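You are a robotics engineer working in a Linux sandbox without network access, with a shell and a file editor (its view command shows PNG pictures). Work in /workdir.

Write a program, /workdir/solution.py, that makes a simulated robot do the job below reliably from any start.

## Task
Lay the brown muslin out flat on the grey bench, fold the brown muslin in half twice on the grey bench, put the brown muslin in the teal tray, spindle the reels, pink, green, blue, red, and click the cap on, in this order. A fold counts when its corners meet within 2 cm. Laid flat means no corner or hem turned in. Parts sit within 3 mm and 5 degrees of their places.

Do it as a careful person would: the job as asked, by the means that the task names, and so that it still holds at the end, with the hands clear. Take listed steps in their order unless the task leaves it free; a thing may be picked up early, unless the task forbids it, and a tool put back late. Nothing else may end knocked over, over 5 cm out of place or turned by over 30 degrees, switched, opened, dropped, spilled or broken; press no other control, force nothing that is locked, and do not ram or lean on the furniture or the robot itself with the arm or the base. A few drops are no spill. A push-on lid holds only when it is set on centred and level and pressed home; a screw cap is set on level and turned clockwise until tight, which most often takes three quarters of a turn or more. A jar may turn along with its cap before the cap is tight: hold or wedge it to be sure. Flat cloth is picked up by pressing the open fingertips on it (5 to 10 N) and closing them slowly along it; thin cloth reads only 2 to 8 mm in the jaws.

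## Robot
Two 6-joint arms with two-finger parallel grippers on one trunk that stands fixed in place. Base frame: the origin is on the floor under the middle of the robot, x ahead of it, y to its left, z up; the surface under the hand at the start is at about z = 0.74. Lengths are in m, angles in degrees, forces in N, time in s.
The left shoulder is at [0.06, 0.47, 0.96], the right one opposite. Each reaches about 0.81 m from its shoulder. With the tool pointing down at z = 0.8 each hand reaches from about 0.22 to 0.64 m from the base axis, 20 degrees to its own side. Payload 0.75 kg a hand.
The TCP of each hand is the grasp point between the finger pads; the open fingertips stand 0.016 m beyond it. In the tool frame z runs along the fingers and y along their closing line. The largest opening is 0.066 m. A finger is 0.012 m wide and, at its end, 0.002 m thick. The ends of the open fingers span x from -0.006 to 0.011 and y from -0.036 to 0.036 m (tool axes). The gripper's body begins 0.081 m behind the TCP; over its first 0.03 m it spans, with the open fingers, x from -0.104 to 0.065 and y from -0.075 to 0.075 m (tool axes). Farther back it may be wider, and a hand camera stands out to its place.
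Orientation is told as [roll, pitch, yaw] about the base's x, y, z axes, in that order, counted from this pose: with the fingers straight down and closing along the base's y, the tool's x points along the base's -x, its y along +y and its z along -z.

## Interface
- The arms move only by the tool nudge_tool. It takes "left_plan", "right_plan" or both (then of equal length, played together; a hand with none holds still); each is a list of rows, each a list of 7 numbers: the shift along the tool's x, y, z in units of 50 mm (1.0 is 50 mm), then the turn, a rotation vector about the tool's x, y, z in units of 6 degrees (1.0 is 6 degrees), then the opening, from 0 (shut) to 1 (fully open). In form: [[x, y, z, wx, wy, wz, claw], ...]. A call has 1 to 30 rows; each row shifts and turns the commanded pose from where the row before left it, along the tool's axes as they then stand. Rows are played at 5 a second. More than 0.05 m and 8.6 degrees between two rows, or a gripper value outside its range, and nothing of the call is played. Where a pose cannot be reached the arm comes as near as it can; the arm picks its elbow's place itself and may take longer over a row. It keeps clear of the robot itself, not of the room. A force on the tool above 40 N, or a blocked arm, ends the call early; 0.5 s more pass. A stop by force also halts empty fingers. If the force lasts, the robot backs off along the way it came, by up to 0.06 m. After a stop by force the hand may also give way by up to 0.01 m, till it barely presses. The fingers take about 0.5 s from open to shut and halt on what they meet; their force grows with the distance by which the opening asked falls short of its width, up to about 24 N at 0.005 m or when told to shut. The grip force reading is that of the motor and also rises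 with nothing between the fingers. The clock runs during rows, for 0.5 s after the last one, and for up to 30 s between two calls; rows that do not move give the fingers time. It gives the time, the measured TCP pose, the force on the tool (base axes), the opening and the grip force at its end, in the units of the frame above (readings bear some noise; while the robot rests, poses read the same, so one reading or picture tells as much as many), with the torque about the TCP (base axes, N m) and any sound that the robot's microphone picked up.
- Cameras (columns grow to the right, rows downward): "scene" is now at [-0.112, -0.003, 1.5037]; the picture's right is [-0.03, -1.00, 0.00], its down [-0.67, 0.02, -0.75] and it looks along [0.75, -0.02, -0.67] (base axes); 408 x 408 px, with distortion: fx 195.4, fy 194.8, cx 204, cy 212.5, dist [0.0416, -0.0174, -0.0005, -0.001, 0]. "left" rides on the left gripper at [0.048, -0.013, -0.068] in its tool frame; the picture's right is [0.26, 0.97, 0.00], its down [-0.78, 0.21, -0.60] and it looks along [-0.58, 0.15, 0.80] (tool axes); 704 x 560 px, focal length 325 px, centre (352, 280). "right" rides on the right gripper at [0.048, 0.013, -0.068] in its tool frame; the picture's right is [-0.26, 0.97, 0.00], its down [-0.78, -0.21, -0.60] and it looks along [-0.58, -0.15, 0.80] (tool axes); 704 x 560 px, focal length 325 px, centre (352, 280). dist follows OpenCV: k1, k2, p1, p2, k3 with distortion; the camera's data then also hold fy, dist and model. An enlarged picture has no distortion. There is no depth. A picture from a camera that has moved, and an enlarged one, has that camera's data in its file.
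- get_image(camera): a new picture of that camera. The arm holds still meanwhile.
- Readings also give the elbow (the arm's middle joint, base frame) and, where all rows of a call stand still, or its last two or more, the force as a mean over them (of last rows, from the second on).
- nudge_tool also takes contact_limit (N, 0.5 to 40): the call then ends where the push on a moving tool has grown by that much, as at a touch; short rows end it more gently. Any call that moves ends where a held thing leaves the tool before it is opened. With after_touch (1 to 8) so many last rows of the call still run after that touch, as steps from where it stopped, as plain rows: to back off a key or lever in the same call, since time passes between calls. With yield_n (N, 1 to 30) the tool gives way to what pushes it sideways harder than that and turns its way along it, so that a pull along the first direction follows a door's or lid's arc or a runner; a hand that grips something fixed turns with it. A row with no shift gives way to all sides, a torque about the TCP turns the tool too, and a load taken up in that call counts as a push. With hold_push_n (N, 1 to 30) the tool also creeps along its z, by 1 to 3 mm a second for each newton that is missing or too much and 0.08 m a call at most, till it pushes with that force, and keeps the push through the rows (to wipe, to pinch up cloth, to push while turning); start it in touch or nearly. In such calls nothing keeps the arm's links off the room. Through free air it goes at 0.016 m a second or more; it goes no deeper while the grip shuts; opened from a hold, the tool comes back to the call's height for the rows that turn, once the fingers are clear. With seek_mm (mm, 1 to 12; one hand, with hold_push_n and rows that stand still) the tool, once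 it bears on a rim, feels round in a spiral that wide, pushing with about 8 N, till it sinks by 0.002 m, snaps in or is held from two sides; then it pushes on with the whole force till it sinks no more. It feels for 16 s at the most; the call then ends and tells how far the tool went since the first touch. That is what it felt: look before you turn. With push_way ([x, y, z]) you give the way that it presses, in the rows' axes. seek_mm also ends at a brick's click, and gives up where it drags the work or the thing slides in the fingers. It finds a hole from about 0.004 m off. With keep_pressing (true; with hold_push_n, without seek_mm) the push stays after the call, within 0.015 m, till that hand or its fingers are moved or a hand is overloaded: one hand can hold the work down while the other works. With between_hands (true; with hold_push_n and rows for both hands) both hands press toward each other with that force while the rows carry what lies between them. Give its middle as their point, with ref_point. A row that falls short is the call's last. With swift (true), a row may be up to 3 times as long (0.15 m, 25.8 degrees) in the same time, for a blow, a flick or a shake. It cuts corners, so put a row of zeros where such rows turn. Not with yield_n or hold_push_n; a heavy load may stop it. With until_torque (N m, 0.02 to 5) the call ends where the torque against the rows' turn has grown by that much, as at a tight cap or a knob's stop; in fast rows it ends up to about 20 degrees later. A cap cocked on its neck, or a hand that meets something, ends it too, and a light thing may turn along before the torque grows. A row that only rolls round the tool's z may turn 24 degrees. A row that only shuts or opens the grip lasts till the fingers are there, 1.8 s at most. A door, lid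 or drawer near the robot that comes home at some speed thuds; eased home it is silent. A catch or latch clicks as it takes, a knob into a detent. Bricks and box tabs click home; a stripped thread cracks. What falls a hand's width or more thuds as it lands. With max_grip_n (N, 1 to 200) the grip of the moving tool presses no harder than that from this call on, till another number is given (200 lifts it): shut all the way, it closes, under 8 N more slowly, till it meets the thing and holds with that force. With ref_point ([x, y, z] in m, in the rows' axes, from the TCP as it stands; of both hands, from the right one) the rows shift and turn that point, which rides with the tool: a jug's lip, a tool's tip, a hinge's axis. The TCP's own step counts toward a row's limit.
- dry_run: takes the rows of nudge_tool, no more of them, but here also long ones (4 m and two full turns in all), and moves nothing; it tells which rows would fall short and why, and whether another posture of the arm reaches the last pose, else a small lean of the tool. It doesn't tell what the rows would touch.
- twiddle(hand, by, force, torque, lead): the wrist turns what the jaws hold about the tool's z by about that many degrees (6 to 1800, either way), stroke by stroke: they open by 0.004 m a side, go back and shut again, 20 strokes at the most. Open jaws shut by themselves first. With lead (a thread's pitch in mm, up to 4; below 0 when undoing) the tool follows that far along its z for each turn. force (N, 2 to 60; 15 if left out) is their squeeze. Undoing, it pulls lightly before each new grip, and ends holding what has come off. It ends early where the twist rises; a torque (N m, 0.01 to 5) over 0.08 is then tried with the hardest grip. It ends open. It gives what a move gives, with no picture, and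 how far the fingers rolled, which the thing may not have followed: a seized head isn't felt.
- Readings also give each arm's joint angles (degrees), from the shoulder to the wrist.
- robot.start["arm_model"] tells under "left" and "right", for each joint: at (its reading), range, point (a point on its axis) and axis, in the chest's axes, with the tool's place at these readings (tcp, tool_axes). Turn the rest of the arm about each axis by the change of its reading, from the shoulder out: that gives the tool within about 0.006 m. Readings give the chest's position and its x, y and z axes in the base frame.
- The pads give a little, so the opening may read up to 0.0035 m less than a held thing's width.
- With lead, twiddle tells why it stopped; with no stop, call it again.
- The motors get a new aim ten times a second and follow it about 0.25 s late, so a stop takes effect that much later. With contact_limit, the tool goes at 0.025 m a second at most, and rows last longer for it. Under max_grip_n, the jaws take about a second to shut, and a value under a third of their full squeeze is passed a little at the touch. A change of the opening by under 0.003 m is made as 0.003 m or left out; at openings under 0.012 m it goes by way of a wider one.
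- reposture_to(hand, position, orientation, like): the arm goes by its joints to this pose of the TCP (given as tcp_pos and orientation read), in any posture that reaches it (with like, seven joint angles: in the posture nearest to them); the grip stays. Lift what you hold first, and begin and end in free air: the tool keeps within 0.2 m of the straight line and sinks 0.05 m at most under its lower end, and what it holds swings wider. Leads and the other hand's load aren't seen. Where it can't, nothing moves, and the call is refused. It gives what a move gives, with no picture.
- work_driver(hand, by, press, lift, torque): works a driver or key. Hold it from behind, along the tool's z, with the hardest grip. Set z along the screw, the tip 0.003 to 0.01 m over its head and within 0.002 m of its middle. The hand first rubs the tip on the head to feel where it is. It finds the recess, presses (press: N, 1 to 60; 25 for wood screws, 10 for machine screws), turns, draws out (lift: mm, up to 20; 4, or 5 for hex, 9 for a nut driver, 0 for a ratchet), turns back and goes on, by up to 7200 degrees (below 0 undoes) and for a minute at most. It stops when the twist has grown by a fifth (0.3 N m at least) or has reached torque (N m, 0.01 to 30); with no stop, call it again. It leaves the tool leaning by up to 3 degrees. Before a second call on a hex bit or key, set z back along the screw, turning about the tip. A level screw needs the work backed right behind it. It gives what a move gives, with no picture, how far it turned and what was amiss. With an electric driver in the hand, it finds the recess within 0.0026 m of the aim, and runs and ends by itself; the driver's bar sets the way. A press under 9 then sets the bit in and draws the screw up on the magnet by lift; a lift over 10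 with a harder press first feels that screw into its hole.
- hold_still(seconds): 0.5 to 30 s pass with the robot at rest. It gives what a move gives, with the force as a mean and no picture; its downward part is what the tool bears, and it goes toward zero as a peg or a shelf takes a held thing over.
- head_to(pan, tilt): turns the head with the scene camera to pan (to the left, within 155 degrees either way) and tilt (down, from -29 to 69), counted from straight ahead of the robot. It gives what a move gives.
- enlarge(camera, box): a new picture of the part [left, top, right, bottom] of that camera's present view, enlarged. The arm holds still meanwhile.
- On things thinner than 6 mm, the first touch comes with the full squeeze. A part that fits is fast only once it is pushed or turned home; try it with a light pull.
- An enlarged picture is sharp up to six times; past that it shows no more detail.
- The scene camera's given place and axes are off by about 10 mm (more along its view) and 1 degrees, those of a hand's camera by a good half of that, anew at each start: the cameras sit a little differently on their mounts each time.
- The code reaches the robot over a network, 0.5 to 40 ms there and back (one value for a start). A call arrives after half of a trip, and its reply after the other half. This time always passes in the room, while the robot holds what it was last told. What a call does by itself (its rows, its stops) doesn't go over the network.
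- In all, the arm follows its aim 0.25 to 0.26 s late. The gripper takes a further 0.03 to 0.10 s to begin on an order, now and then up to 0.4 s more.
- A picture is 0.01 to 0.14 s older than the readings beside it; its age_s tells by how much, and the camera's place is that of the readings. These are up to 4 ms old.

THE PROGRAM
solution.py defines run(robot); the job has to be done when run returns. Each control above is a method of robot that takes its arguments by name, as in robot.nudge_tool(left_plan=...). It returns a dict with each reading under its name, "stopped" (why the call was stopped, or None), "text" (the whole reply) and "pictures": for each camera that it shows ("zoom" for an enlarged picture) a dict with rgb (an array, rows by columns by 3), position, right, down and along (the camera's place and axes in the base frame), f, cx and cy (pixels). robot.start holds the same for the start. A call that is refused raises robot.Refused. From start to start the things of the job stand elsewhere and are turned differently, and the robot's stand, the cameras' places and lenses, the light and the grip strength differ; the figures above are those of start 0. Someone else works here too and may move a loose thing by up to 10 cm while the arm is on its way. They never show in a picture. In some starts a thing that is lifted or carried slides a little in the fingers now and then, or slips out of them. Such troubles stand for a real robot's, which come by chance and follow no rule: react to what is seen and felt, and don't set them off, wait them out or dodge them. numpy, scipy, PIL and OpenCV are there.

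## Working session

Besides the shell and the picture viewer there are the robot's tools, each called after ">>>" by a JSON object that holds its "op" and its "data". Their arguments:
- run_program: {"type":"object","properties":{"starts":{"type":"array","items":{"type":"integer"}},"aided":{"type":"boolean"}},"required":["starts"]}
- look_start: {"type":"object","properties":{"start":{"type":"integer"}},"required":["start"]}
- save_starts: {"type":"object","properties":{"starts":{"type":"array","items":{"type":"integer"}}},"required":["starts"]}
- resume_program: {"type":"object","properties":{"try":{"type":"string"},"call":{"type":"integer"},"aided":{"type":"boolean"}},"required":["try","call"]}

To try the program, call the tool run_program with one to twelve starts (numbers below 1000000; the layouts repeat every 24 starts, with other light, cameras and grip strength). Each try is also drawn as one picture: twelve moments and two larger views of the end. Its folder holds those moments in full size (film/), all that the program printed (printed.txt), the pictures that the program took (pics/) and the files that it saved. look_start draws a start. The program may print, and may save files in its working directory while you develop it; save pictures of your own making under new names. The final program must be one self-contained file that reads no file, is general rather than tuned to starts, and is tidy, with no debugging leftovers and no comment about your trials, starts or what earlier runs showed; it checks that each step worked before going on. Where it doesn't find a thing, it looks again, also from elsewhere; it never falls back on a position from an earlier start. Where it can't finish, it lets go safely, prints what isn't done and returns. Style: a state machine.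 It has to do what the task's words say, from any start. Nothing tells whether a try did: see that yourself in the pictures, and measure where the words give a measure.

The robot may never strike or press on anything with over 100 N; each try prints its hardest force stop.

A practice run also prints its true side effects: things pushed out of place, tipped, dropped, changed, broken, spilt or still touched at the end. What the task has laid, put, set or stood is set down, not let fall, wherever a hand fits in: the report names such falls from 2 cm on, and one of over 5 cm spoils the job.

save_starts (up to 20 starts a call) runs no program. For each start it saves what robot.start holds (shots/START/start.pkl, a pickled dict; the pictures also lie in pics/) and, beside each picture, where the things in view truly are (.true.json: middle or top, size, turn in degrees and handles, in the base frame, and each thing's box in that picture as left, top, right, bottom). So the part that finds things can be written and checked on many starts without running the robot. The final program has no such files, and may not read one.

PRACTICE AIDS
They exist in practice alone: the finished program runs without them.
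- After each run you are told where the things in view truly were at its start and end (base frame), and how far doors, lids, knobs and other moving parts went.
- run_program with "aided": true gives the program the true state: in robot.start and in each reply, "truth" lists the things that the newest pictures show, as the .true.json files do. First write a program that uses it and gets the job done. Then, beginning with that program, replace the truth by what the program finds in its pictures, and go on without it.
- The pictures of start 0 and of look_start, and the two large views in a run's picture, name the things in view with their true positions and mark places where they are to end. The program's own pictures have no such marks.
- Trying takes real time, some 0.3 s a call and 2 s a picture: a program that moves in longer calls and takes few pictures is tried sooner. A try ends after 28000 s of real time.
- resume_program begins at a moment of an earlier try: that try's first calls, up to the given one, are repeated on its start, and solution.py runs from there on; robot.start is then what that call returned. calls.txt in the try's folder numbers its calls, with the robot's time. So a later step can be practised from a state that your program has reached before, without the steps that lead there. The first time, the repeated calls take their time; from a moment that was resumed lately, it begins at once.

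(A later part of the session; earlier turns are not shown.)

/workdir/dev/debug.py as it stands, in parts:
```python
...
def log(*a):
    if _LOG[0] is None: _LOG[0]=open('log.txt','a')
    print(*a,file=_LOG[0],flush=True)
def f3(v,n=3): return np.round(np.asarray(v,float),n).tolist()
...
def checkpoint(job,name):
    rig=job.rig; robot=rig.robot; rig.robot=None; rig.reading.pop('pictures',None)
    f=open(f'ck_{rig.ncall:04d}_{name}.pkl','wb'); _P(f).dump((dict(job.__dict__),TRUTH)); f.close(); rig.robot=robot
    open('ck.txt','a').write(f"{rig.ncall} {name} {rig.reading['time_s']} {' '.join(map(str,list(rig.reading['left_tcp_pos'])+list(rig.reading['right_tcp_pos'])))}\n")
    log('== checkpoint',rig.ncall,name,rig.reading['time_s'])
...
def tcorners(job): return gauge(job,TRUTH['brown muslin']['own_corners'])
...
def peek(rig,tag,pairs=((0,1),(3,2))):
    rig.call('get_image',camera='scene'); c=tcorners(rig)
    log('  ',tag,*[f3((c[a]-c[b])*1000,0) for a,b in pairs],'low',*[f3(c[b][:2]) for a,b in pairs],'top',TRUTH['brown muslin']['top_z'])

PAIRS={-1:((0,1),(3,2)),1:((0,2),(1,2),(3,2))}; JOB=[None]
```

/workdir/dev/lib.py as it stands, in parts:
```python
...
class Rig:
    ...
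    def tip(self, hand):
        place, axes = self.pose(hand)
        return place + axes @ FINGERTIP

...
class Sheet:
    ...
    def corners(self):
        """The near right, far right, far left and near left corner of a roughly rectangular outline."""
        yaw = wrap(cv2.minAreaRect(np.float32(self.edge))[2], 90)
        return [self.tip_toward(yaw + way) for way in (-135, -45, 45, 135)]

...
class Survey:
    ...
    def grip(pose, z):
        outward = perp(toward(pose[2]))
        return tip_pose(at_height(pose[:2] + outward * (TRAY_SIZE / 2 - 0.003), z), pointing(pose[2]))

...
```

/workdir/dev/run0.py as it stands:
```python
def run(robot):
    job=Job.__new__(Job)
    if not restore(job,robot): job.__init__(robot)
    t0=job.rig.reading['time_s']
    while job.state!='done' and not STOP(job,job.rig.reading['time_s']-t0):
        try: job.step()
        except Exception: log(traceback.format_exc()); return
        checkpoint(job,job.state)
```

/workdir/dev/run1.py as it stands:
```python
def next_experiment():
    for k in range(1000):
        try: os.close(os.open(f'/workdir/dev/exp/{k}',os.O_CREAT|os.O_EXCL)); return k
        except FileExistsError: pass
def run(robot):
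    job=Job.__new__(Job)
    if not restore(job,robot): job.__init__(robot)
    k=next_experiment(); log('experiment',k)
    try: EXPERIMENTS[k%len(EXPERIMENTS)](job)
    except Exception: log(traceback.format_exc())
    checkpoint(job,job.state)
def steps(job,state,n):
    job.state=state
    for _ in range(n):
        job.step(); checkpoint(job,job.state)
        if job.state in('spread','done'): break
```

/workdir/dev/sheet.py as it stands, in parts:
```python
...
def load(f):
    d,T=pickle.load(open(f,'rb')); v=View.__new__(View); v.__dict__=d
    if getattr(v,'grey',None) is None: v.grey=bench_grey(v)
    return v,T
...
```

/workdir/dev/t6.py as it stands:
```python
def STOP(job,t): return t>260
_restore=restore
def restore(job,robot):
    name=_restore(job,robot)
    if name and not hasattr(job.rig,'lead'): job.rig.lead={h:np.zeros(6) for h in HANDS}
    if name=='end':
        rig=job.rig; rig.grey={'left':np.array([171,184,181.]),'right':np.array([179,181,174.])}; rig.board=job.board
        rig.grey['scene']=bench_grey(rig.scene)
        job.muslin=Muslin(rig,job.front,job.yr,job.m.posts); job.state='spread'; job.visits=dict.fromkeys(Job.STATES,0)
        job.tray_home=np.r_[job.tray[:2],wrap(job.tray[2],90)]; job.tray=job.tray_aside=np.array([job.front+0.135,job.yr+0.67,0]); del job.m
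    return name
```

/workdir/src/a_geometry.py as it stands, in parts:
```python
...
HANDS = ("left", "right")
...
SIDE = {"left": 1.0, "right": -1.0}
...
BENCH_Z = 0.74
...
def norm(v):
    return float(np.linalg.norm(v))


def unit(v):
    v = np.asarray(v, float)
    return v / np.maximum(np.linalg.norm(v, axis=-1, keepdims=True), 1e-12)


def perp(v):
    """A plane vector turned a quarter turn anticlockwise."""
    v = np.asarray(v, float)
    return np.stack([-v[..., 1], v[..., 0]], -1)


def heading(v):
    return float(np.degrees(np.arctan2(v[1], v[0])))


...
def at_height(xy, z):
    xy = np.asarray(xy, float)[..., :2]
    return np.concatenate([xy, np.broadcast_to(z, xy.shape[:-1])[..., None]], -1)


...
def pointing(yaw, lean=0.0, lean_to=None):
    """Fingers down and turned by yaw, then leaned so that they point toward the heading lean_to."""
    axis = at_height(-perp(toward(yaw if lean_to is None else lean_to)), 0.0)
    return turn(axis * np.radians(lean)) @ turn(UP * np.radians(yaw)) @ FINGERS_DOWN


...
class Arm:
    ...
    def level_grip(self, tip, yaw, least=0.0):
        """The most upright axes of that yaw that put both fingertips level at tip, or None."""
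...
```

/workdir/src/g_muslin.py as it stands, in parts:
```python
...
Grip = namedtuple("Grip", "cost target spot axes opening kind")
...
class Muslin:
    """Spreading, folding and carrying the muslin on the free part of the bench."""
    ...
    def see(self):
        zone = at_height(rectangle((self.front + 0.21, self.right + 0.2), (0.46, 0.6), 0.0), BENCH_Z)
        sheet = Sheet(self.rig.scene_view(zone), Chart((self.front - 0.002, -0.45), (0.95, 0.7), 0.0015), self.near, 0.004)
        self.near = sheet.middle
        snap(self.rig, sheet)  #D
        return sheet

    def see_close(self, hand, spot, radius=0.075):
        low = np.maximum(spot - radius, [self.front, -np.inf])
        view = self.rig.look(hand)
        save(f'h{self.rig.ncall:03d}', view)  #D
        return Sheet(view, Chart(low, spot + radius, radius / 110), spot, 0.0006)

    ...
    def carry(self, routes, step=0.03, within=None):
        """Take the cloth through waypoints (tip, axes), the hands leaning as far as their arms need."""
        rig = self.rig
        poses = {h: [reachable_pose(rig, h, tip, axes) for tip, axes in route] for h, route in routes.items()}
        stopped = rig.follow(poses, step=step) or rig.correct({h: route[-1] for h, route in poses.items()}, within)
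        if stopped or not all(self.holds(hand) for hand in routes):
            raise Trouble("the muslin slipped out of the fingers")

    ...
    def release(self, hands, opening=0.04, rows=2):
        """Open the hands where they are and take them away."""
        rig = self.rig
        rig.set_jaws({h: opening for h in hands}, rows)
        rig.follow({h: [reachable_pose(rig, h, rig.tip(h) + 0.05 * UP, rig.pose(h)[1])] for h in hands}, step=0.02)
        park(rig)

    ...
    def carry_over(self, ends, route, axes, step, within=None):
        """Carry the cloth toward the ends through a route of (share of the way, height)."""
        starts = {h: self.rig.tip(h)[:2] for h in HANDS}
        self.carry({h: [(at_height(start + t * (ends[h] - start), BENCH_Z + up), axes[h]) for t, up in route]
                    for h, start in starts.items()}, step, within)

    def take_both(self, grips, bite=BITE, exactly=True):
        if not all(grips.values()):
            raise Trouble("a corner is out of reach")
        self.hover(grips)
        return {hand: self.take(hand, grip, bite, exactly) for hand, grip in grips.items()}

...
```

```bash
cd /workdir && cat src/d_calibration.py; cat runs/084*/log.txt | tail -60; cat runs/084*/ck.txt
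```

```text
# ---------------------------------------------------------------- finding the true poses of arms and cameras

# Where each hand looks from: the thing, the fingertips' place from it, the yaw and the lean.
SURVEY_VIEWS = {
    "right": (("reels", -0.04, -0.04, 0.2, 10, 0), ("reels", 0.03, -0.08, 0.2, 55, 5), ("reels", 0.1, -0.02, 0.2, 100, 0),
              ("reels", -0.03, 0.02, 0.16, -10, 0), ("reels", -0.07, 0.13, 0.2, -50, 5), ("reels", 0.06, 0.16, 0.17, -70, 5),
              ("reels", 0.0, 0.25, 0.2, -75, 15), ("tray", -0.08, -0.22, 0.2, 60, 15), ("reels", -0.05, 0.08, 0.27, 0, 20)),
    "left": (("tray", -0.1, 0.15, 0.2, -45, 5), ("tray", 0.04, 0.19, 0.18, -100, 5), ("tray", -0.12, 0.0, 0.2, 5, 0),
             ("tray", -0.1, -0.15, 0.17, 45, 10), ("tray", 0.03, -0.2, 0.17, 75, 0), ("reels", 0.04, 0.24, 0.17, -100, 0),
             ("reels", -0.08, 0.17, 0.15, -55, 5), ("reels", -0.1, 0.13, 0.18, -10, 0), ("tray", -0.06, 0.03, 0.28, -30, 25))}


def finger_edges(opening, count):
    """Points on the outline of both fingers in the tool frame, and the outline's directions there."""
    points, tangents = [], []
    for side in (1, -1):
        for (a, b), (first, last) in zip(FINGER_EDGES, ((0.12, 0.7), (0.3, 0.7), (0.15, 1.0))):
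            line = a + np.linspace(first, last, count)[:, None] * (b - a) + [0, opening / 2, 0]
            points.append(line * [1, side, 1])
            tangents.append(np.tile(unit(b - a) * [1, side, 1], (count, 1)))
    return np.concatenate(points), np.concatenate(tangents)


class Survey:
    """Fits the errors of both arms and all cameras to pictures of the reels, the board and the bench's edges."""

    def __init__(self, rig):
        self.rig = rig
        self.shots = []
        self.fingers = {}
        self.holes = {}
        self.board = None       # x, y, yaw
        self.tray = None        # x, y, yaw
        self.bench = None       # front and right edge as distances from the origin, and yaw

    def take_pictures(self):
        """The scene camera finds the reels and the tray; then each hand looks at them from all sides."""
        rig = self.rig
        self.add("scene", rig.scene_view(at_height([[0.25, -0.55], [0.25, 0.55], [0.9, 0.0]], BENCH_Z)))
        reels = guess_reels(self.shots[0]["view"])
        if len(reels) < 3:
            raise Trouble("the reels are not in sight")
        middle = {"reels": np.mean(list(reels.values()), 0) + UP * REEL_HEIGHT / 2,
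                  "tray": at_height(guess_tray(self.shots[0]["view"]), BENCH_Z + TRAY_HEIGHT)}
        self.add("scene", rig.scene_view(middle["reels"] + [0.04, 0.0, 0.0], 0.2))
        self.add("scene", rig.scene_view(middle["tray"], 0.2))
        for hand, views in SURVEY_VIEWS.items():
            for thing, dx, dy, dz, yaw, lean in views:
                tip = middle[thing] + [dx, dy, dz - FINGERTIP[2]]
                axes = rig.arms[hand].leaned_to_reach(tip, pointing(yaw, lean))
                if axes is not None:
                    rig.move({hand: tip_pose(tip, axes)})
                    self.add(hand, rig.look(hand))
            rig.move({hand: PARKED[hand]})

    def add(self, camera, view):
        shot = {"camera": camera, "view": view, "hidden": None, "holes": {}}
        if camera != "scene":
            shot["pose"] = read_pose(self.rig.reading, camera)
            shot["joints"] = self.rig.arms[camera].joints(*shot["pose"])[:2]
        hsv = hsv_of(view.rgb, bench_grey(view))
        for name in REEL_RADIUS:
            pixel = find_reel_hole(view, hsv, name, self.holes.get(name), 0.09)
            if pixel is not None:
                shot["holes"][name] = pixel
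                self.holes.setdefault(name, view.on_level(pixel, BOARD_Z + REEL_HEIGHT))
        self.shots.append(shot)

    def measure_fingers(self, hand):
        """The fingers are what stays dark in all pictures of a hand; their outline shows how the camera sits."""
        arm, shots = self.rig.arms[hand], [s for s in self.shots if s["camera"] == hand]
        rgb = np.max([s["view"].rgb for s in shots], 0)
        grey = rgb.mean(2)
        dark = opened((grey < 0.5 * np.percentile(grey, 75)).astype(np.uint8), 1)
        for shot in shots:
            shot["hidden"] = cv2.dilate(dark, disc(3))
        view = shots[0]["view"].moved(*arm.mount)
        view.rgb = rgb
        points, tangents = finger_edges(self.rig.opening(hand), 8)
        tips = []
        for side, (mask, _, _) in zip((-1, 1), sorted(blobs(dark)[:2], key=lambda blob: blob[2][0])):
            edge = outline(mask)
            tips.append(edge[np.argmin(edge @ [1.2 * side, 1.0])])
        corners = (FINGER_EDGES[1, 0] + [0, self.rig.opening(hand) / 2, 0]) * [[1, -1, 1], [1, 1, 1]]
        spread = arm.ERROR_SPREAD[11:]

        def mounted(x):
            return view.moved(*arm.camera_mount(np.r_[np.zeros(11), x]))

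        x = least_squares(lambda x: np.r_[(mounted(x).project(corners) - tips).ravel(), x / spread],
                          np.zeros(6), x_scale=spread).x
        for reach in (8, 4, 2):
            pixels, normals, found = find_edges(mounted(x), points, tangents, reach)
            x = least_squares(lambda x: np.r_[np.sum((mounted(x).project(points) - pixels) * normals, 1)[found] / 0.4,
                                              x / spread], x, x_scale=spread, loss="soft_l1").x
        arm.errors[11:] = x
        self.fingers[hand] = view, points[found], pixels[found], normals[found]

    def guess_board(self, view):
        chart = Chart((0.15, -0.75), (0.95, 0.85), 0.004)
        hsv = chart.draw(view, hsv_of(view.rgb, bench_grey(view)), BOARD_Z)
        score = (colour_mask(hsv, "board") & (hsv[..., 2] < 0.9)) - 1.5 * ((hsv[..., 2] > 0.88) & (hsv[..., 1] < 0.1))
        middle = np.mean([p[:2] for p in self.holes.values()], 0)
        near = np.linalg.norm(chart.points(0.0)[..., :2] - middle, axis=-1) < 0.2
        return best_rectangle(chart, score, BOARD_SIZE, np.arange(-90, 90, 3.0), near)

    @staticmethod
    def board_edges(board):
        return polygon_edges(rectangle(board[:2], BOARD_SIZE, board[2]), BOARD_Z, 16)

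    @staticmethod
    def bench_edges(bench):
        ahead = toward(bench[2])
        front = bench[0] * ahead + np.linspace(-0.6, 0.6, 49)[:, None] * perp(ahead)
        right = bench[1] * perp(ahead) + np.linspace(0.33, 0.9, 16)[:, None] * ahead
        ways = np.r_[np.tile(perp(ahead), (len(front), 1)), np.tile(ahead, (len(right), 1))]
        return at_height(np.r_[front, right], BENCH_Z), at_height(ways, 0.0)

    def guess_bench(self):
        """The bench ends where its grey ends in the hands' pictures."""
        chart = Chart((0.1, -0.95), (0.9, 0.6), 0.003)
        grey, seen = np.zeros(chart.shape), np.zeros(chart.shape)
        for shot in self.shots:
            if shot["camera"] != "scene":
                view = shot["view"]
                hsv = hsv_of(view.rgb, bench_grey(view))
                shows = chart.draw(view, 1 - shot["hidden"], BENCH_Z)
                grey += shows * chart.draw(view, ((hsv[..., 1] < 0.13) & (hsv[..., 2] > 0.6)).astype(np.uint8), BENCH_Z)
                seen += shows
        points = chart.points(0.0)[..., :2][seen > 0]
        vote = (grey / np.maximum(seen, 1) - 0.5)[seen > 0]

        def best_edge(way):
            order = np.argsort(-points @ way)
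            total = np.where(points[order] @ way < self.board[:2] @ way - 0.08, np.cumsum(vote[order]), -np.inf)
            return total.max(), points[order[total.argmax()]] @ way

        yaw = max(np.arange(-20, 20.1, 0.5), key=lambda yaw: best_edge(toward(yaw))[0])
        front = best_edge(toward(yaw))[1]
        points, vote = (a[points @ toward(yaw) > front] for a in (points, vote))
        self.bench = np.array([front, best_edge(perp(toward(yaw)))[1], yaw])

    def cameras(self, errors):
        """Places and axes of all shots' cameras, given the errors of the arms and of the scene camera."""
        places, axes = np.zeros((len(self.shots), 3)), np.zeros((len(self.shots), 3, 3))
        for camera, (index, place, pose, points, ways) in self.groups.items():
            if camera == "scene":
                places[index], axes[index] = place + errors[camera][:3], turn(errors[camera][3:]) @ pose
                continue
            arm = self.rig.arms[camera]
            offset, mount = arm.camera_mount(errors[camera])
            rotation, shift = arm.error_motion(points, ways, errors[camera])
            places[index] = (rotation @ (place + pose @ offset)[..., None])[..., 0] + shift
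            axes[index] = rotation @ pose @ mount
        return places, axes

    def group_shots(self):
        self.groups = {}
        for camera in HANDS + ("scene",):
            index = [i for i, s in enumerate(self.shots) if s["camera"] == camera]
            shots = [self.shots[i] for i in index]
            if camera == "scene":
                self.groups[camera] = (index, np.array([s["view"].place for s in shots]),
                                       np.array([s["view"].axes for s in shots]), None, None)
            else:
                self.groups[camera] = (index, *(np.array([s[key][k] for s in shots])
                                                for key in ("pose", "joints") for k in (0, 1)))

    def landmarks(self, holes, board, tray, bench):
        return np.concatenate([holes, self.board_edges(board)[0], tray_edges(tray)[0], self.bench_edges(bench)[0]])

    def sightings(self, shot, reaches):
        """Landmark numbers, pixels and measuring directions in one shot; edges are sought within their reaches."""
        names, view = list(self.holes), shot["view"]
        rows = [([names.index(name)], [uv], [1.5 * way])
                for (name, uv), way in itertools.product(shot["holes"].items(), np.eye(2))]
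        first = len(names)
        for thing, (points, tangents) in (("board", self.board_edges(self.board)), ("tray", tray_edges(self.tray)),
                                          ("bench", self.bench_edges(self.bench))):
            if thing in reaches:
                outside = faces(view, points, tangents)
                uv, across, found = find_edges(
                    view, points, tangents, reaches[thing], shot["hidden"], tealness(view) if thing == "tray" else None,
                    {"board": outside, "tray": ~outside, "bench": None}[thing])
                if thing == "tray":
                    found &= ~outside
                if thing == "bench" and shot["camera"] == "scene":
                    found &= np.abs(tangents[:, 0]) > 0.5
                rows.append((first + np.nonzero(found)[0], uv[found], across[found]))
            first += len(points)
        return [np.concatenate([row[k] for row in rows] or [np.zeros((0,) + (2,) * (k > 0))]) for k in range(3)]

    def adjust(self, scale, reaches):
        """One round of the fit, tolerant of misses beyond scale (pixels); tells each camera's share of close ones."""
        names, rig = list(self.holes), self.rig
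        seen = [self.sightings(shot, reaches) for shot in self.shots]
        index = np.repeat(np.arange(len(seen)), [len(s[0]) for s in seen])
        mark, pixel, normal = (np.concatenate(part) for part in zip(*seen))
        focal, centre = (np.array([getattr(s["view"], key) for s in self.shots])[index] for key in ("focal", "centre"))
        parts = [rig.arms["left"].errors, rig.arms["right"].errors, rig.scene_error,
                 np.ravel([self.holes[n] for n in names]), self.board, self.tray, self.bench]
        cuts = np.cumsum([len(p) for p in parts])[:-1]
        start = np.concatenate(parts)
        spread = np.r_[Arm.ERROR_SPREAD, Arm.ERROR_SPREAD, [0.012] * 3, np.radians([1.2] * 3),
                       [0.1, 0.1, 0.003] * len(names), [0.1, 0.1, 20] * 3]
        prior = np.where(np.arange(len(start)) < cuts[2], 0.0, start)
        prior[cuts[2] + 2:cuts[3]:3] = BOARD_Z + REEL_HEIGHT - 0.002

        def residuals(x):
            left, right, scene, holes, *outlines = np.split(x, cuts)
            errors = {"left": left, "right": right, "scene": scene}
            places, axes = self.cameras(errors)
            marks = self.landmarks(holes.reshape(-1, 3), *outlines)
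            local = np.einsum("ni,nij->nj", marks[mark.astype(int)] - places[index], axes[index])
            misses = [np.sum((local[:, :2] / local[:, 2:] * focal + centre - pixel) * normal, 1) / scale]
            for hand, (view, points, uv, across) in self.fingers.items():
                mounted = view.moved(*rig.arms[hand].camera_mount(errors[hand]))
                misses.append(np.sum((mounted.project(points) - uv) * across, 1) / 0.5)
            misses = np.concatenate(misses)
            return np.r_[np.sign(misses) * np.sqrt(np.log1p(misses ** 2)), (x - prior) / spread]

        fit = least_squares(residuals, start, x_scale=spread, max_nfev=12)
        left, right, rig.scene_error, holes, self.board, self.tray, self.bench = np.split(fit.x, cuts)
        rig.arms["left"].errors, rig.arms["right"].errors = left, right
        self.holes = dict(zip(names, holes.reshape(-1, 3)))
        for shot, place, axes in zip(self.shots, *self.cameras({"left": left, "right": right, "scene": rig.scene_error})):
            shot["view"] = shot["view"].moved(place, axes)
        close = np.abs(fit.fun[:len(index)]) < 1.2
        cameras = np.array([s["camera"] for s in self.shots])[index]
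        return {camera: float(close[cameras == camera].sum() / max((cameras == camera).sum(), 100))
                for camera in self.groups}

    def solve(self):
        """Fit everything, from coarse to fine; tells for each camera what share of its measurements agree."""
        for hand in HANDS:
            self.measure_fingers(hand)
        self.group_shots()
        for camera, (index, *_) in self.groups.items():
            self.rig.grey[camera] = np.median([bench_grey(self.shots[i]["view"]) for i in index], 0)
        self.board, self.tray, self.bench = np.zeros((3, 3))
        self.adjust(6.0, {})
        self.board, self.tray = self.guess_board(self.shots[0]["view"]), guess_tray(self.shots[0]["view"])
        self.adjust(4.0, {"tray": 45})
        self.adjust(1.5, {"tray": 20, "board": 10})
        self.adjust(0.8, {"tray": 8, "board": 5})
        self.guess_bench()
        self.adjust(0.6, {"tray": 4, "board": 3, "bench": 6})
        return self.adjust(0.4, {"tray": 3, "board": 2, "bench": 2})
restore /workdir/runs/077_start14/ck_0165_flat.pkl 0.0001
experiment 0
s166 share 0.9 (0.350,-0.054 a91 c0.8 b0.6) (0.676,-0.036 a94 c3.9 b9.3) (0.664,0.282 a96 c5.7 b9.5) (0.341,0.300 a92 c0.7 b1.8)
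     true [[0.63, -0.041, 0.748], [0.349, -0.057, 0.741], [0.341, 0.3, 0.743], [0.617, 0.286, 0.764]] open 0.88 top 0.764
  pressed hem [0.353, 0.289] yaw -89 [172 t273.8] left tip[0.3532, 0.2882, 0.7441] lean0 F[0.2, -2.0, 8.5] w0.0415
  shut [174 t277.2] left tip[0.3531, 0.2897, 0.7601] lean0 F[0.4, 0.2, -3.2] w0.0018
  pressed hem [0.355, -0.03] yaw 91 [181 t282.4] right tip[0.355, -0.0285, 0.7433] lean1 F[2.6, 4.2, 9.0] w0.042
  shut [183 t291.9] right tip[0.3543, -0.0293, 0.7635] lean0 F[1.5, 1.7, -3.0] w0.0018
== checkpoint 184 gripped 291.9
s188 share 1.43 (0.331,0.023 a94 c1.5 b1.8) (0.755,0.067 a131 c3.8 b1.1) (0.771,0.569 a32 c0.5 b4.4) (0.310,0.365 a85 c1.0 b2.8)
     true [[0.328, 0.019, 0.741], [0.507, 0.037, 0.936], [0.505, 0.376, 0.947], [0.31, 0.365, 0.743]] open 0.53 top 0.959
== checkpoint 188 half 301.1
   seen left [0.31, 0.365] [0.321, 0.366, 81.136, 0.0, 0.003]
   seen right [0.331, 0.023] [0.34, 0.066, 53.84, 0.0, 0.002] [0.343, 0.022, 86.195, 0.001, 0.0]
   held [-17.0, 1.0, -9.0] [-14.0, 5.0, -21.0] low [0.357, 0.019] [0.336, 0.361] top 0.765
== checkpoint 194 held 307.1
   open [-15.0, -3.0, -3.0] [12.0, 3.0, -9.0] low [0.354, 0.023] [0.317, 0.364] top 0.757
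s200 share 0.52 (0.339,0.025 a99 c1.6 b0.2) (0.514,0.025 a90 c0.7 b1.6) (0.492,0.384 a88 c1.2 b0.9) (0.323,0.371 a93 c1.9 b2.1)
     true [[0.339, 0.02, 0.741], [0.354, 0.023, 0.744], [0.317, 0.364, 0.75], [0.329, 0.367, 0.741]] open 0.49 top 0.757
== checkpoint 200 fold_twice 321.9
s201 share 0.52 (0.340,0.024 a100 c1.6 b1.1) (0.514,0.025 a90 c0.7 b1.5) (0.491,0.384 a88 c1.1 b0.8) (0.323,0.370 a95 c2.3 b1.6)
     true [[0.339, 0.02, 0.741], [0.354, 0.023, 0.744], [0.317, 0.364, 0.75], [0.329, 0.367, 0.741]] open 0.49 top 0.757
  pressed hem [0.499, 0.038] yaw 0 [210 t331.9] left tip[0.4987, 0.0381, 0.7443] lean12 F[0.8, -0.6, 7.9] w0.0419
  shut [212 t341.2] left tip[0.5015, 0.0369, 0.7661] lean12 F[4.1, -4.1, -2.4] w0.0023
  pressed hem [0.37, 0.018] yaw 0 [219 t346.7] right tip[0.3692, 0.0196, 0.7468] lean35 F[1.4, 2.7, 10.5] w0.0423
  shut [221 t356.1] right tip[0.3685, 0.0176, 0.7678] lean36 F[0.8, 2.6, -2.4] w0.0021
== checkpoint 222 gripped2 356.1
s226 share 0.27 (0.338,-0.075 a151 c1.4 b2.0) (0.441,-0.110 a86 c1.5 b3.0) (0.447,0.125 a85 c0.7 b3.2) (0.280,0.096 a101 c0.4 b1.0)
     true [[0.323, -0.084, 0.922], [0.318, -0.084, 0.922], [0.262, 0.091, 0.73], [0.286, 0.096, 0.741]] open 0.3 top 0.953
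  lower {'left': array([0.44982943, 0.12903247]), 'right': array([0.27963907, 0.09625256])} [226 t360.2] left tip[0.4627, -0.0841, 0.9318] lean30 F[-3.4, 3.8, -0.5] w0.0023 [226 t360.2] right tip[0.3311, -0.0836, 0.9287] lean36 F[-0.8, -1.9, 0.4] w0.0021
== checkpoint 226 half 360.2
   seen left [0.45, 0.129] [0.464, 0.115, 146.072, 0.003, 0.001] [0.446, 0.131, 78.303, 0.001, 0.003]
   seen right [0.28, 0.096] [0.282, 0.099, 100.38, 0.0, 0.001]
   held [29.0, -10.0, 19.0] [24.0, -10.0, 18.0] [23.0, 2.0, 12.0] low [0.26, 0.103] [0.26, 0.103] [0.26, 0.103] top 0.777
== checkpoint 232 held 366.3
   open [19.0, 12.0, 30.0] [6.0, 28.0, 31.0] [22.0, 3.0, 15.0] low [0.259, 0.088] [0.259, 0.088] [0.259, 0.088] top 0.761
s238 share 0.27 (0.280,-0.054 a105 c4.0 b0.1) (0.466,-0.040 a94 c0.7 b3.2) (0.432,0.137 a109 c1.3 b2.1) (0.280,0.116 a111 c1.9 b0.3)
     true [[0.278, 0.1, 0.756], [0.265, 0.116, 0.757], [0.259, 0.088, 0.726], [0.281, 0.091, 0.741]] open 0.28 top 0.761
== checkpoint 238 stow 374.8
== checkpoint 238 stow 374.8
184 gripped 291.9 0.3567 0.2866 0.7772 0.3545 -0.028 0.7769
188 half 301.1 0.504 0.3685 0.9517 0.4999 0.0399 0.956
194 held 307.1 0.3353 0.3554 0.7666 0.3564 0.0303 0.7666
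200 fold_twice 321.9 0.3099 0.4992 1.0372 0.358 -0.4205 1.0204
222 gripped2 356.1 0.5017 0.0385 0.7853 0.3651 0.0121 0.7783
226 half 360.2 0.4631 -0.0745 0.948 0.3251 -0.0878 0.9392
232 held 366.3 0.428 0.1183 0.771 0.2938 0.0882 0.7627
238 stow 374.8 0.3104 0.5002 1.0374 0.3562 -0.4179 1.0185
238 stow 374.8 0.3104 0.5002 1.0374 0.3562 -0.4179 1.0185
```

```bash
cd /workdir && cat runs/014_start14/ck.txt | tail -5; python - <<'E'
import pickle,glob
f=sorted(glob.glob('/workdir/runs/084*/s238.pkl'))[0]
d,T=pickle.load(open(f,'rb'))
for k,v in T.items(): print(k,v)
E
cat show shown m build.py
```

```text
65 first 106.0 0.3115 0.4975 1.041 0.4292 0.0221 1.2253
92 cross 146.6 0.3129 0.5027 1.0423 0.3628 -0.4192 1.0187
104 hem 174.6 0.3099 0.4969 1.0409 0.3601 -0.4203 1.0195
135 hem2 222.7 0.3103 0.5008 1.0373 0.3601 -0.4266 1.0222
136 end 222.7 0.3103 0.5008 1.0373 0.3601 -0.4266 1.0222
brown muslin {'name': 'brown muslin', 'centre': [0.36, 0.033, 0.743], 'corners': [[0.264, 0.115, 0.757], [0.271, -0.055, 0.755], [0.464, -0.043, 0.742], [0.43, 0.13, 0.754]], 'top_z': 0.761, 'own_corners': [[0.277, 0.099, 0.756], [0.264, 0.115, 0.757], [0.258, 0.087, 0.726], [0.28, 0.09, 0.741]], 'lies_open': 0.28}
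grey bench {'name': 'grey bench', 'top': [0.68, 0.035, 0.74], 'size': [1.4, 0.78], 'yaw': -90.0}
tray {'name': 'tray', 'top': [0.418, 0.573, 0.745], 'size': [0.24, 0.24], 'yaw': -89.0}
pink lace reel {'name': 'pink lace reel', 'centre': [0.422, -0.282, 0.76], 'size': [0.056, 0.056, 0.022], 'yaw': -176.0, 'tilt': 0, 'foot_top_z': [0.749, 0.771]}
green lace reel {'name': 'green lace reel', 'centre': [0.311, -0.159, 0.756], 'size': [0.052, 0.052, 0.022], 'yaw': -144.0, 'tilt': 13, 'foot_top_z': [0.739, 0.774]}
blue lace reel {'name': 'blue lace reel', 'centre': [0.392, -0.385, 0.756], 'size': [0.048, 0.048, 0.022], 'yaw': -86.0, 'tilt': 12, 'foot_top_z': [0.74, 0.772]}
red lace reel {'name': 'red lace reel', 'centre': [0.314, -0.298, 0.758], 'size': [0.044, 0.044, 0.022], 'yaw': -81.0, 'tilt': 22, 'foot_top_z': [0.739, 0.778]}
wooden end cap {'name': 'wooden end cap', 'centre': [0.47, -0.183, 0.757], 'size': [0.022, 0.022, 0.017], 'yaw': -60.0, 'tilt': 0, 'foot_top_z': [0.749, 0.766]}
small project board {'name': 'small project board', 'centre': [0.47, -0.27, 0.744], 'size': [0.19, 0.3, 0.009], 'yaw': -90.0, 'tilt': 0, 'foot_top_z': [0.74, 0.749]}
reel spindle {'name': 'reel spindle', 'centre': [0.56, -0.245, 0.805], 'size': [0.084, 0.084, 0.112], 'yaw': -90.0, 'tilt': 0, 'foot_top_z': [0.749, 0.861]}
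teal tray {'name': 'teal tray', 'centre': [0.418, 0.573, 0.755], 'size': [0.25, 0.25, 0.03], 'yaw': -89.0, 'tilt': 0, 'foot_top_z': [0.74, 0.77]}
yellow t-shirt {'name': 'yellow t-shirt', 'centre': [0.643, 0.549, 0.772], 'corners': [[0.545, 0.605, 0.748], [0.69, 0.432, 0.748], [0.742, 0.505, 0.742], [0.572, 0.649, 0.744]], 'top_z': 0.851, 'own_corners': [[0.564, 0.545, 0.741], [0.636, 0.553, 0.741], [0.692, 0.451, 0.741], [0.588, 0.626, 0.741]], 'lies_open': 0.2, 'neck': [0.727, 0.527, 0.745]}
#!/bin/bash
# usage: ./show [n back] [pattern] -> log of the run and a montage of its pictures
cd /workdir; d=$(ls -d runs/*/ | tail -${1:-1} | head -1); echo $d; date +%T; grep -v '^s[0-9]' $d/log.txt | cut -c1-${W:-210}; ./m ${C:-4} ${H:-330} $(ls -tr $d/${2:-s[0-9]*}.png)
#!/bin/bash
# usage: ./shown n pattern -> logs of the last n runs and one montage
cd /workdir; ds=$(ls -d runs/*/ | tail -$1); date +%T; fs=""
for d in $ds; do echo $d; grep -v '^s[0-9]\|^restore\|^== \|^experiment' $d/log.txt | cut -c1-${W:-210}; fs="$fs $(ls -tr $d/$2.png)"; done; ./m ${C:-4} ${H:-300} $fs
#!/bin/bash
# usage: ./m cols height files...  -> view/a.png
python /workdir/dev/mont.py /workdir/view/a.png "$@"
import glob,sys
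code=''.join(open(f).read() for f in sorted(glob.glob('/workdir/src/[a-y]_*.py')))
clean=''.join(l for l in code.splitlines(True) if not l.rstrip().endswith('#D'))
open('/workdir/dev/lib.py','w').write(clean)
if len(sys.argv)>1:
    code+='\n\n'+open('/workdir/dev/debug.py').read()+'\n\n'+open('/workdir/dev/run0.py').read()+''.join(open(f).read() for f in sys.argv[1:])
else:
    code=clean+open('/workdir/src/z_run.py').read()
open('/workdir/solution.py','w').write(code)
```

```bash
cd /workdir && cp src/g_muslin.py dev/g_hem.py.txt && cat > dev/t29.py <<'E'
exec(open('/workdir/dev/t6.py').read()); exec(open('/workdir/dev/run1.py').read())
def side_grip(self,hand,middle,inward,inset,opening,yaw=None,lean=0.0):
    spot=middle+inset*inward
    axes=self.rig.arms[hand].level_grip(at_height(spot,BENCH_Z),heading(inward) if yaw is None else yaw,lean)
    return Grip(0,middle,spot,axes,opening,'side')
_aim=Muslin.aim
def aim(self,hand,grip,bite,exactly):
    if grip.kind!='side': return _aim(self,hand,grip,bite,exactly)
    sheet=self.see_close(hand,grip.spot); inward=unit(grip.spot-grip.target)
    near=sheet.edge[(np.abs((sheet.edge-grip.target)@perp(inward))<0.024)&(np.abs((sheet.edge-grip.target)@inward)<0.03)]
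    shift=np.percentile((near-grip.target)@inward,75)*inward
    log('  side shift',f3(shift))
    return grip._replace(target=grip.target+shift,spot=grip.spot+shift)
Muslin.aim=aim
def mid1(job,opening=0.042,inset=0.011,off=0.0):
    m=job.muslin; rig=job.rig; sh=m.see()
    nr,fr,fl,nl=[t.corner for t in sh.corners()]
    mids={'right':(nr+fr)/2+(off,0),'left':(nl+fl)/2+(off,0)}; along=unit(mids['left']-mids['right'])
    c=tcorners(rig); log('mids',f3(mids['right']),f3(mids['left']),'true',f3((c[0]+c[1])/2),f3((c[2]+c[3])/2))
    g=m.take_both({h:side_grip(m,h,mids[h],-SIDE[h]*along,inset,opening) for h in HANDS})
    checkpoint(job,'gripped')
    span=norm(g['left'].spot-g['right'].spot)-0.002; middle=0.18; axes={h:pointing(-SIDE[h]*90) for h in HANDS}
    m.carry_over({h:rig.tip(h)[:2]+(0,-SIDE[h]*0.001) for h in HANDS},((1,0.08),(1,0.2)),axes,0.025)
    m.see(); peek(rig,'lifted')
    def go(route,step): m.carry({h:[(np.array([m.front+x,middle+SIDE[h]*span/2,BENCH_Z+up]),axes[h]) for x,up in route] for h in HANDS},step)
    go(((0.07,0.21),(-0.04,0.21),(-0.04,0.1)),0.03)
    peek(rig,'hung'); m.see()
    go(((0.03,0.09),(0.12,0.05),(0.19,0.025),(0.22,0.01)),0.022)
    peek(rig,'held'); m.see()
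    m.release(HANDS,0.03,rows=4); m.see(); peek(rig,'open'); job.state='fold_twice'
EXPERIMENTS=[mid1,lambda j:mid1(j,0.06),lambda j:mid1(j,0.042,off=0.006)]
E
rm -f dev/exp/*; python build.py dev/t29.py
```

```text
(no output)
```

>>> {"op": "resume_program", "data": {"try": "014_start14", "call": 136, "aided": true}}

```text
start 14: the program ran to its end; ended at 270 s after 34 calls; force stops 0; side effects: ck tray was pushed out of place; picture: runs/085_start14/film.png
truly, at the start (base frame, m): brown muslin middle [0.536, 0.073, 0.763], its own corners [[0.502, 0.062, 0.741], [0.557, -0.037, 0.756], [0.5, 0.121, 0.789], [0.489, 0.205, 0.746]], 18% lying open; grey bench top [0.68, 0.035, 0.74], turned -90.0 degrees; tray top [0.434, 0.324, 0.745], turned -90.0 degrees; pink lace reel middle [0.422, -0.282, 0.76], turned -176.0 degrees; green lace reel middle [0.311, -0.159, 0.756], turned -144.0 degrees; blue lace reel middle [0.392, -0.385, 0.756], turned -86.0 degrees; red lace reel middle [0.314, -0.298, 0.758], turned -81.0 degrees; wooden end cap middle [0.47, -0.183, 0.757], turned -60.0 degrees; small project board middle [0.47, -0.27, 0.744], turned -90.0 degrees; reel spindle middle [0.56, -0.245, 0.805], turned -90.0 degrees; teal tray middle [0.434, 0.324, 0.755], turned -90.0 degrees
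truly, at the end (base frame, m): brown muslin middle [0.42, 0.179, 0.742], its own corners [[0.345, 0.001, 0.741], [0.348, -0.002, 0.741], [0.335, 0.353, 0.743], [0.333, 0.353, 0.751]], 50% lying open; grey bench top [0.68, 0.035, 0.74], turned -90.0 degrees; tray top [0.418, 0.573, 0.745], turned -89.0 degrees; pink lace reel middle [0.422, -0.282, 0.76], turned -176.0 degrees; green lace reel middle [0.311, -0.159, 0.756], turned -144.0 degrees; blue lace reel middle [0.392, -0.385, 0.756], turned -86.0 degrees; red lace reel middle [0.314, -0.298, 0.758], turned -81.0 degrees; wooden end cap middle [0.47, -0.183, 0.757], turned -60.0 degrees; teal tray middle [0.418, 0.573, 0.755], turned -89.0 degrees; small project board middle [0.47, -0.27, 0.744], turned -90.0 degrees; reel spindle middle [0.56, -0.245, 0.805], turned -90.0 degrees; yellow t-shirt middle [0.643, 0.549, 0.772], its own corners (two of the hem, then the upper outer ends) [[0.564, 0.545, 0.741], [0.636, 0.553, 0.741], [0.692, 0.451, 0.741], [0.588, 0.626, 0.741]], the middle of its top edge [0.727, 0.527, 0.745], 20% lying open
```

>>> {"op": "resume_program", "data": {"try": "014_start14", "call": 136, "aided": true}}

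```text
start 14: the program ran to its end; ended at 273 s after 35 calls; force stops 0; side effects: ck tray was pushed out of place; picture: runs/086_start14/film.png
truly, at the start (base frame, m): brown muslin middle [0.536, 0.073, 0.763], its own corners [[0.502, 0.062, 0.741], [0.557, -0.037, 0.756], [0.5, 0.121, 0.789], [0.489, 0.205, 0.746]], 18% lying open; grey bench top [0.68, 0.035, 0.74], turned -90.0 degrees; tray top [0.434, 0.324, 0.745], turned -90.0 degrees; pink lace reel middle [0.422, -0.282, 0.76], turned -176.0 degrees; green lace reel middle [0.311, -0.159, 0.756], turned -144.0 degrees; blue lace reel middle [0.392, -0.385, 0.756], turned -86.0 degrees; red lace reel middle [0.314, -0.298, 0.758], turned -81.0 degrees; wooden end cap middle [0.47, -0.183, 0.757], turned -60.0 degrees; small project board middle [0.47, -0.27, 0.744], turned -90.0 degrees; reel spindle middle [0.56, -0.245, 0.805], turned -90.0 degrees; teal tray middle [0.434, 0.324, 0.755], turned -90.0 degrees
truly, at the end (base frame, m): brown muslin middle [0.429, 0.177, 0.742], its own corners [[0.355, -0.004, 0.741], [0.359, 0.0, 0.741], [0.352, 0.355, 0.741], [0.333, 0.347, 0.748]], 49% lying open; grey bench top [0.68, 0.035, 0.74], turned -90.0 degrees; tray top [0.418, 0.573, 0.745], turned -89.0 degrees; pink lace reel middle [0.422, -0.282, 0.76], turned -176.0 degrees; green lace reel middle [0.311, -0.159, 0.756], turned -144.0 degrees; blue lace reel middle [0.392, -0.385, 0.756], turned -86.0 degrees; red lace reel middle [0.314, -0.298, 0.758], turned -81.0 degrees; wooden end cap middle [0.47, -0.183, 0.757], turned -60.0 degrees; teal tray middle [0.418, 0.573, 0.755], turned -89.0 degrees; small project board middle [0.47, -0.27, 0.744], turned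 -90.0 degrees; reel spindle middle [0.56, -0.245, 0.805], turned -90.0 degrees; yellow t-shirt middle [0.643, 0.549, 0.772], its own corners (two of the hem, then the upper outer ends) [[0.564, 0.545, 0.741], [0.636, 0.553, 0.741], [0.692, 0.451, 0.741], [0.588, 0.626, 0.741]], the middle of its top edge [0.727, 0.527, 0.745], 20% lying open
```

```bash
cd /workdir && C=5 H=300 ./shown 2 's[0-9]*'
```

```text
14:56:47
runs/085_start14/
     true [[0.302, -0.092, 0.741], [0.651, -0.092, 0.741], [0.637, 0.265, 0.741], [0.292, 0.254, 0.752]] open 0.96 top 0.752
mids [0.472, -0.089] [0.464, 0.259] true [0.476, -0.092, 0.741] [0.464, 0.26, 0.746]
  side shift [0.0, -0.004]
  pressed side [0.464, 0.244] yaw -89 [143 t231.5] left tip[0.4627, 0.2444, 0.7438] lean0 F[1.7, -1.7, 8.0] w0.042
  shut [145 t236.4] left tip[0.4635, 0.2428, 0.7632] lean0 F[-0.1, 0.8, -3.0] w0.0019
  side shift [0.0, -0.003]
  pressed side [0.472, -0.081] yaw 91 [153 t242.2] right tip[0.4711, -0.0814, 0.7428] lean0 F[-2.5, -2.3, 8.4] w0.0415
  shut [155 t247.3] right tip[0.4729, -0.0806, 0.7631] lean0 F[1.3, 1.6, -2.3] w0.0018
     true [[0.468, -0.094, 0.787], [0.487, -0.094, 0.784], [0.47, 0.259, 0.78], [0.46, 0.258, 0.782]] open 0.1 top 0.959
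   lifted [-20.0, -1.0, 3.0] [-16.0, -1.0, 3.0] low [0.489, -0.094] [0.475, 0.259] top 0.959
   hung [-20.0, -2.0, 3.0] [-13.0, -1.0, 3.0] low [0.259, 0.007] [0.247, 0.359] top 0.857
     true [[0.241, 0.005, 0.681], [0.26, 0.007, 0.678], [0.248, 0.359, 0.681], [0.235, 0.358, 0.683]] open 0.1 top 0.856
   held [-2.0, 3.0, 0.0] [-2.0, -1.0, 8.0] low [0.35, -0.001] [0.339, 0.356] top 0.766
     true [[0.348, 0.002, 0.741], [0.35, -0.001, 0.741], [0.339, 0.356, 0.743], [0.337, 0.355, 0.751]] open 0.48 top 0.766
     true [[0.346, 0.002, 0.741], [0.349, -0.001, 0.741], [0.336, 0.354, 0.743], [0.334, 0.354, 0.751]] open 0.5 top 0.752
   open [-3.0, 3.0, 0.0] [-2.0, -0.0, 8.0] low [0.349, -0.001] [0.336, 0.354] top 0.752
runs/086_start14/
     true [[0.302, -0.092, 0.741], [0.651, -0.092, 0.741], [0.637, 0.265, 0.741], [0.292, 0.254, 0.752]] open 0.96 top 0.752
mids [0.472, -0.089] [0.464, 0.259] true [0.476, -0.092, 0.741] [0.464, 0.26, 0.746]
  side shift [0.0, -0.004]
  pressed side [0.464, 0.244] yaw -89 [144 t232.3] left tip[0.4646, 0.2427, 0.7439] lean0 F[3.8, -1.3, 8.6] w0.0598
  shut [146 t243.0] left tip[0.4635, 0.2427, 0.7635] lean0 F[-1.3, 0.7, -2.4] w0.0092
  side shift [0.0, -0.003]
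  pressed side [0.472, -0.081] yaw 91 [154 t249.1] right tip[0.4715, -0.0805, 0.7429] lean0 F[0.8, -0.2, 10.9] w0.0596
  shut [156 t254.5] right tip[0.4731, -0.0804, 0.7618] lean0 F[1.4, 1.3, -2.5] w0.0023
     true [[0.488, -0.103, 0.804], [0.5, -0.092, 0.803], [0.464, 0.258, 0.793], [0.447, 0.248, 0.778]] open 0.12 top 0.961
   lifted [-14.0, -11.0, 1.0] [-20.0, -11.0, -14.0] low [0.501, -0.092] [0.464, 0.258] top 0.961
   hung [-18.0, -12.0, 1.0] [-25.0, -11.0, -16.0] low [0.267, 0.008] [0.247, 0.36] top 0.856
     true [[0.25, -0.004, 0.692], [0.268, 0.008, 0.691], [0.248, 0.36, 0.694], [0.223, 0.348, 0.678]] open 0.12 top 0.855
   held [-3.0, -5.0, 0.0] [-19.0, -8.0, 7.0] low [0.364, -0.0] [0.353, 0.356] top 0.764
     true [[0.361, -0.005, 0.741], [0.364, -0.0, 0.741], [0.353, 0.356, 0.741], [0.334, 0.348, 0.748]] open 0.48 top 0.764
     true [[0.356, -0.003, 0.741], [0.36, 0.001, 0.741], [0.353, 0.356, 0.741], [0.334, 0.348, 0.748]] open 0.49 top 0.755
   open [-4.0, -4.0, 0.0] [-19.0, -8.0, 7.0] low [0.36, 0.001] [0.353, 0.356] top 0.755
```

View /workdir/view/a.png

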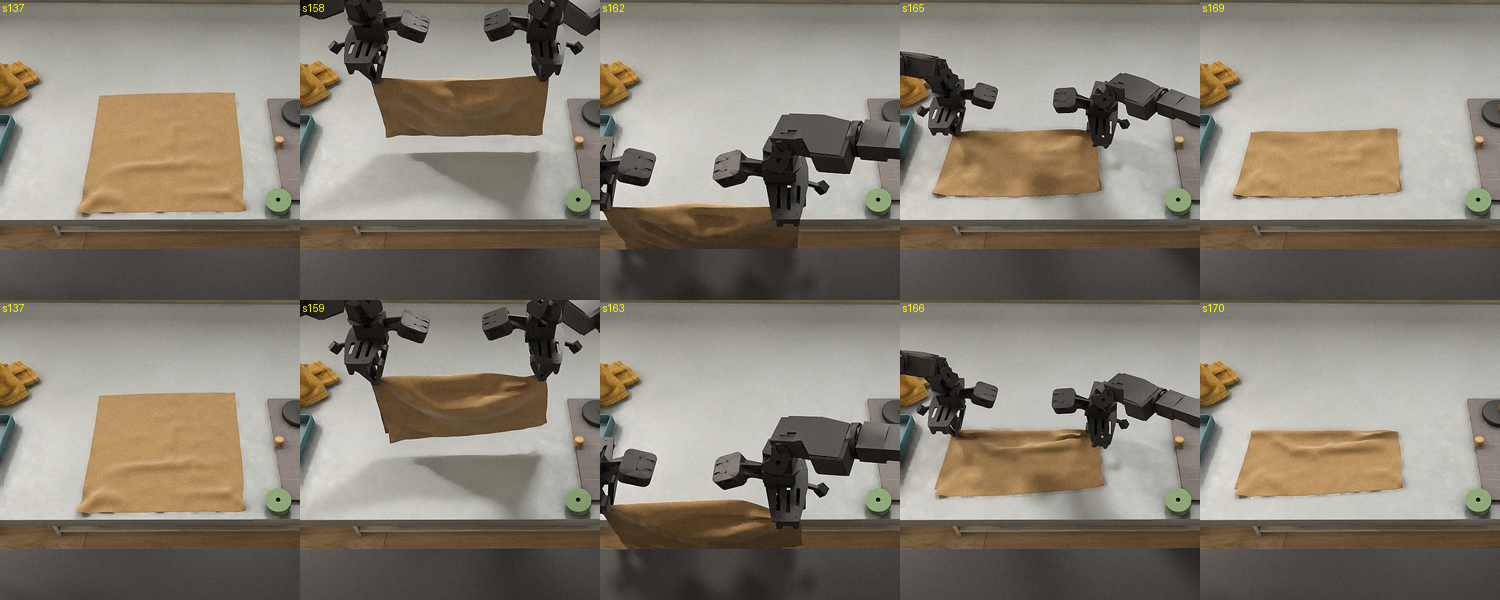

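```bash
cd /workdir && python - <<'E'
s=open('dev/t29.py').read()
s=s.replace("middle=0.18;","middle=0.09;").replace("((0.03,0.09),(0.12,0.05),(0.19,0.025),(0.22,0.01))","((0.03,0.09),(0.12,0.05),(0.19,0.025),(0.21,0.01))")
s=s[:s.index('EXPERIMENTS')]
s+='''
def mid2(job,way=1,opening=0.042,inset=0.012,step=0.022):
    m=job.muslin; rig=job.rig; sh=m.see()
    nr,fr,fl,nl=[t.corner for t in sh.corners()]
    mids={'right':(nr+nl)/2,'left':(fl+fr)/2}; along=unit(mids['left']-mids['right'])
    g=m.take_both({'left':side_grip(m,'left',mids['left'],-along,inset,opening,heading(along)),'right':side_grip(m,'right',mids['right'],along,inset,opening,None,36)})
    checkpoint(job,'gripped2'); lay2(job,way,step)
def lay2(job,way,step):
    m=job.muslin; rig=job.rig; P=PAIRS[1]
    span=norm(rig.tip('left')-rig.tip('right'))-0.002; axes={'left':pointing(0),'right':pointing(0,36)}
    m.carry_over({h:rig.tip(h)[:2] for h in HANDS},((1,0.08),(1,0.2)),axes,0.025)
    m.see(); peek(rig,'lifted',P)
    end=0.13 if way>0 else -0.06
    def go(route,step): m.carry({h:[(np.array([m.front+0.05+span*(h=='left'),end-way*b,BENCH_Z+up]),axes[h]) for b,up in route] for h in HANDS},step)
    go(((0.2,0.2),),0.03)
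    go(((0.19,0.175),(0.14,0.15),(0.09,0.11),(0.055,0.07),(0.02,0.035),(0,0.012)),step)
    peek(rig,'held',P); m.see()
    m.release(HANDS,0.03,rows=4); m.see(); peek(rig,'open',P); job.state='stow'
'''
open('dev/t29.py','w').write(s)
open('dev/t30.py','w').write('''exec(open('/workdir/dev/t29.py').read())
def both(job,way): mid1(job); checkpoint(job,'strip'); mid2(job,way)
EXPERIMENTS=[lambda j:both(j,1),lambda j:both(j,-1)]
''')
E
rm -f dev/exp/*; python build.py dev/t30.py
```

```text
(no output)
```

>>> {"op": "resume_program", "data": {"try": "014_start14", "call": 136, "aided": true}}

```text
start 14: the program ran to its end; ended at 265 s after 34 calls; force stops 0; side effects: ck tray was pushed out of place; picture: runs/087_start14/film.png
truly, at the start (base frame, m): brown muslin middle [0.536, 0.073, 0.763], its own corners [[0.502, 0.062, 0.741], [0.557, -0.037, 0.756], [0.5, 0.121, 0.789], [0.489, 0.205, 0.746]], 18% lying open; grey bench top [0.68, 0.035, 0.74], turned -90.0 degrees; tray top [0.434, 0.324, 0.745], turned -90.0 degrees; pink lace reel middle [0.422, -0.282, 0.76], turned -176.0 degrees; green lace reel middle [0.311, -0.159, 0.756], turned -144.0 degrees; blue lace reel middle [0.392, -0.385, 0.756], turned -86.0 degrees; red lace reel middle [0.314, -0.298, 0.758], turned -81.0 degrees; wooden end cap middle [0.47, -0.183, 0.757], turned -60.0 degrees; small project board middle [0.47, -0.27, 0.744], turned -90.0 degrees; reel spindle middle [0.56, -0.245, 0.805], turned -90.0 degrees; teal tray middle [0.434, 0.324, 0.755], turned -90.0 degrees
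truly, at the end (base frame, m): brown muslin middle [0.409, 0.089, 0.742], its own corners [[0.329, -0.087, 0.741], [0.329, -0.09, 0.741], [0.329, 0.267, 0.743], [0.328, 0.267, 0.75]], 49% lying open; grey bench top [0.68, 0.035, 0.74], turned -90.0 degrees; tray top [0.418, 0.573, 0.745], turned -89.0 degrees; pink lace reel middle [0.422, -0.282, 0.76], turned -176.0 degrees; green lace reel middle [0.311, -0.159, 0.756], turned -144.0 degrees; blue lace reel middle [0.392, -0.385, 0.756], turned -86.0 degrees; red lace reel middle [0.314, -0.298, 0.758], turned -81.0 degrees; wooden end cap middle [0.47, -0.183, 0.757], turned -60.0 degrees; teal tray middle [0.418, 0.573, 0.755], turned -89.0 degrees; small project board middle [0.47, -0.27, 0.744], turned -90.0 degrees; reel spindle middle [0.56, -0.245, 0.805], turned -90.0 degrees; yellow t-shirt middle [0.643, 0.549, 0.772], its own corners (two of the hem, then the upper outer ends) [[0.564, 0.545, 0.741], [0.636, 0.553, 0.741], [0.692, 0.451, 0.741], [0.588, 0.626, 0.741]], the middle of its top edge [0.727, 0.527, 0.745], 20% lying open
```

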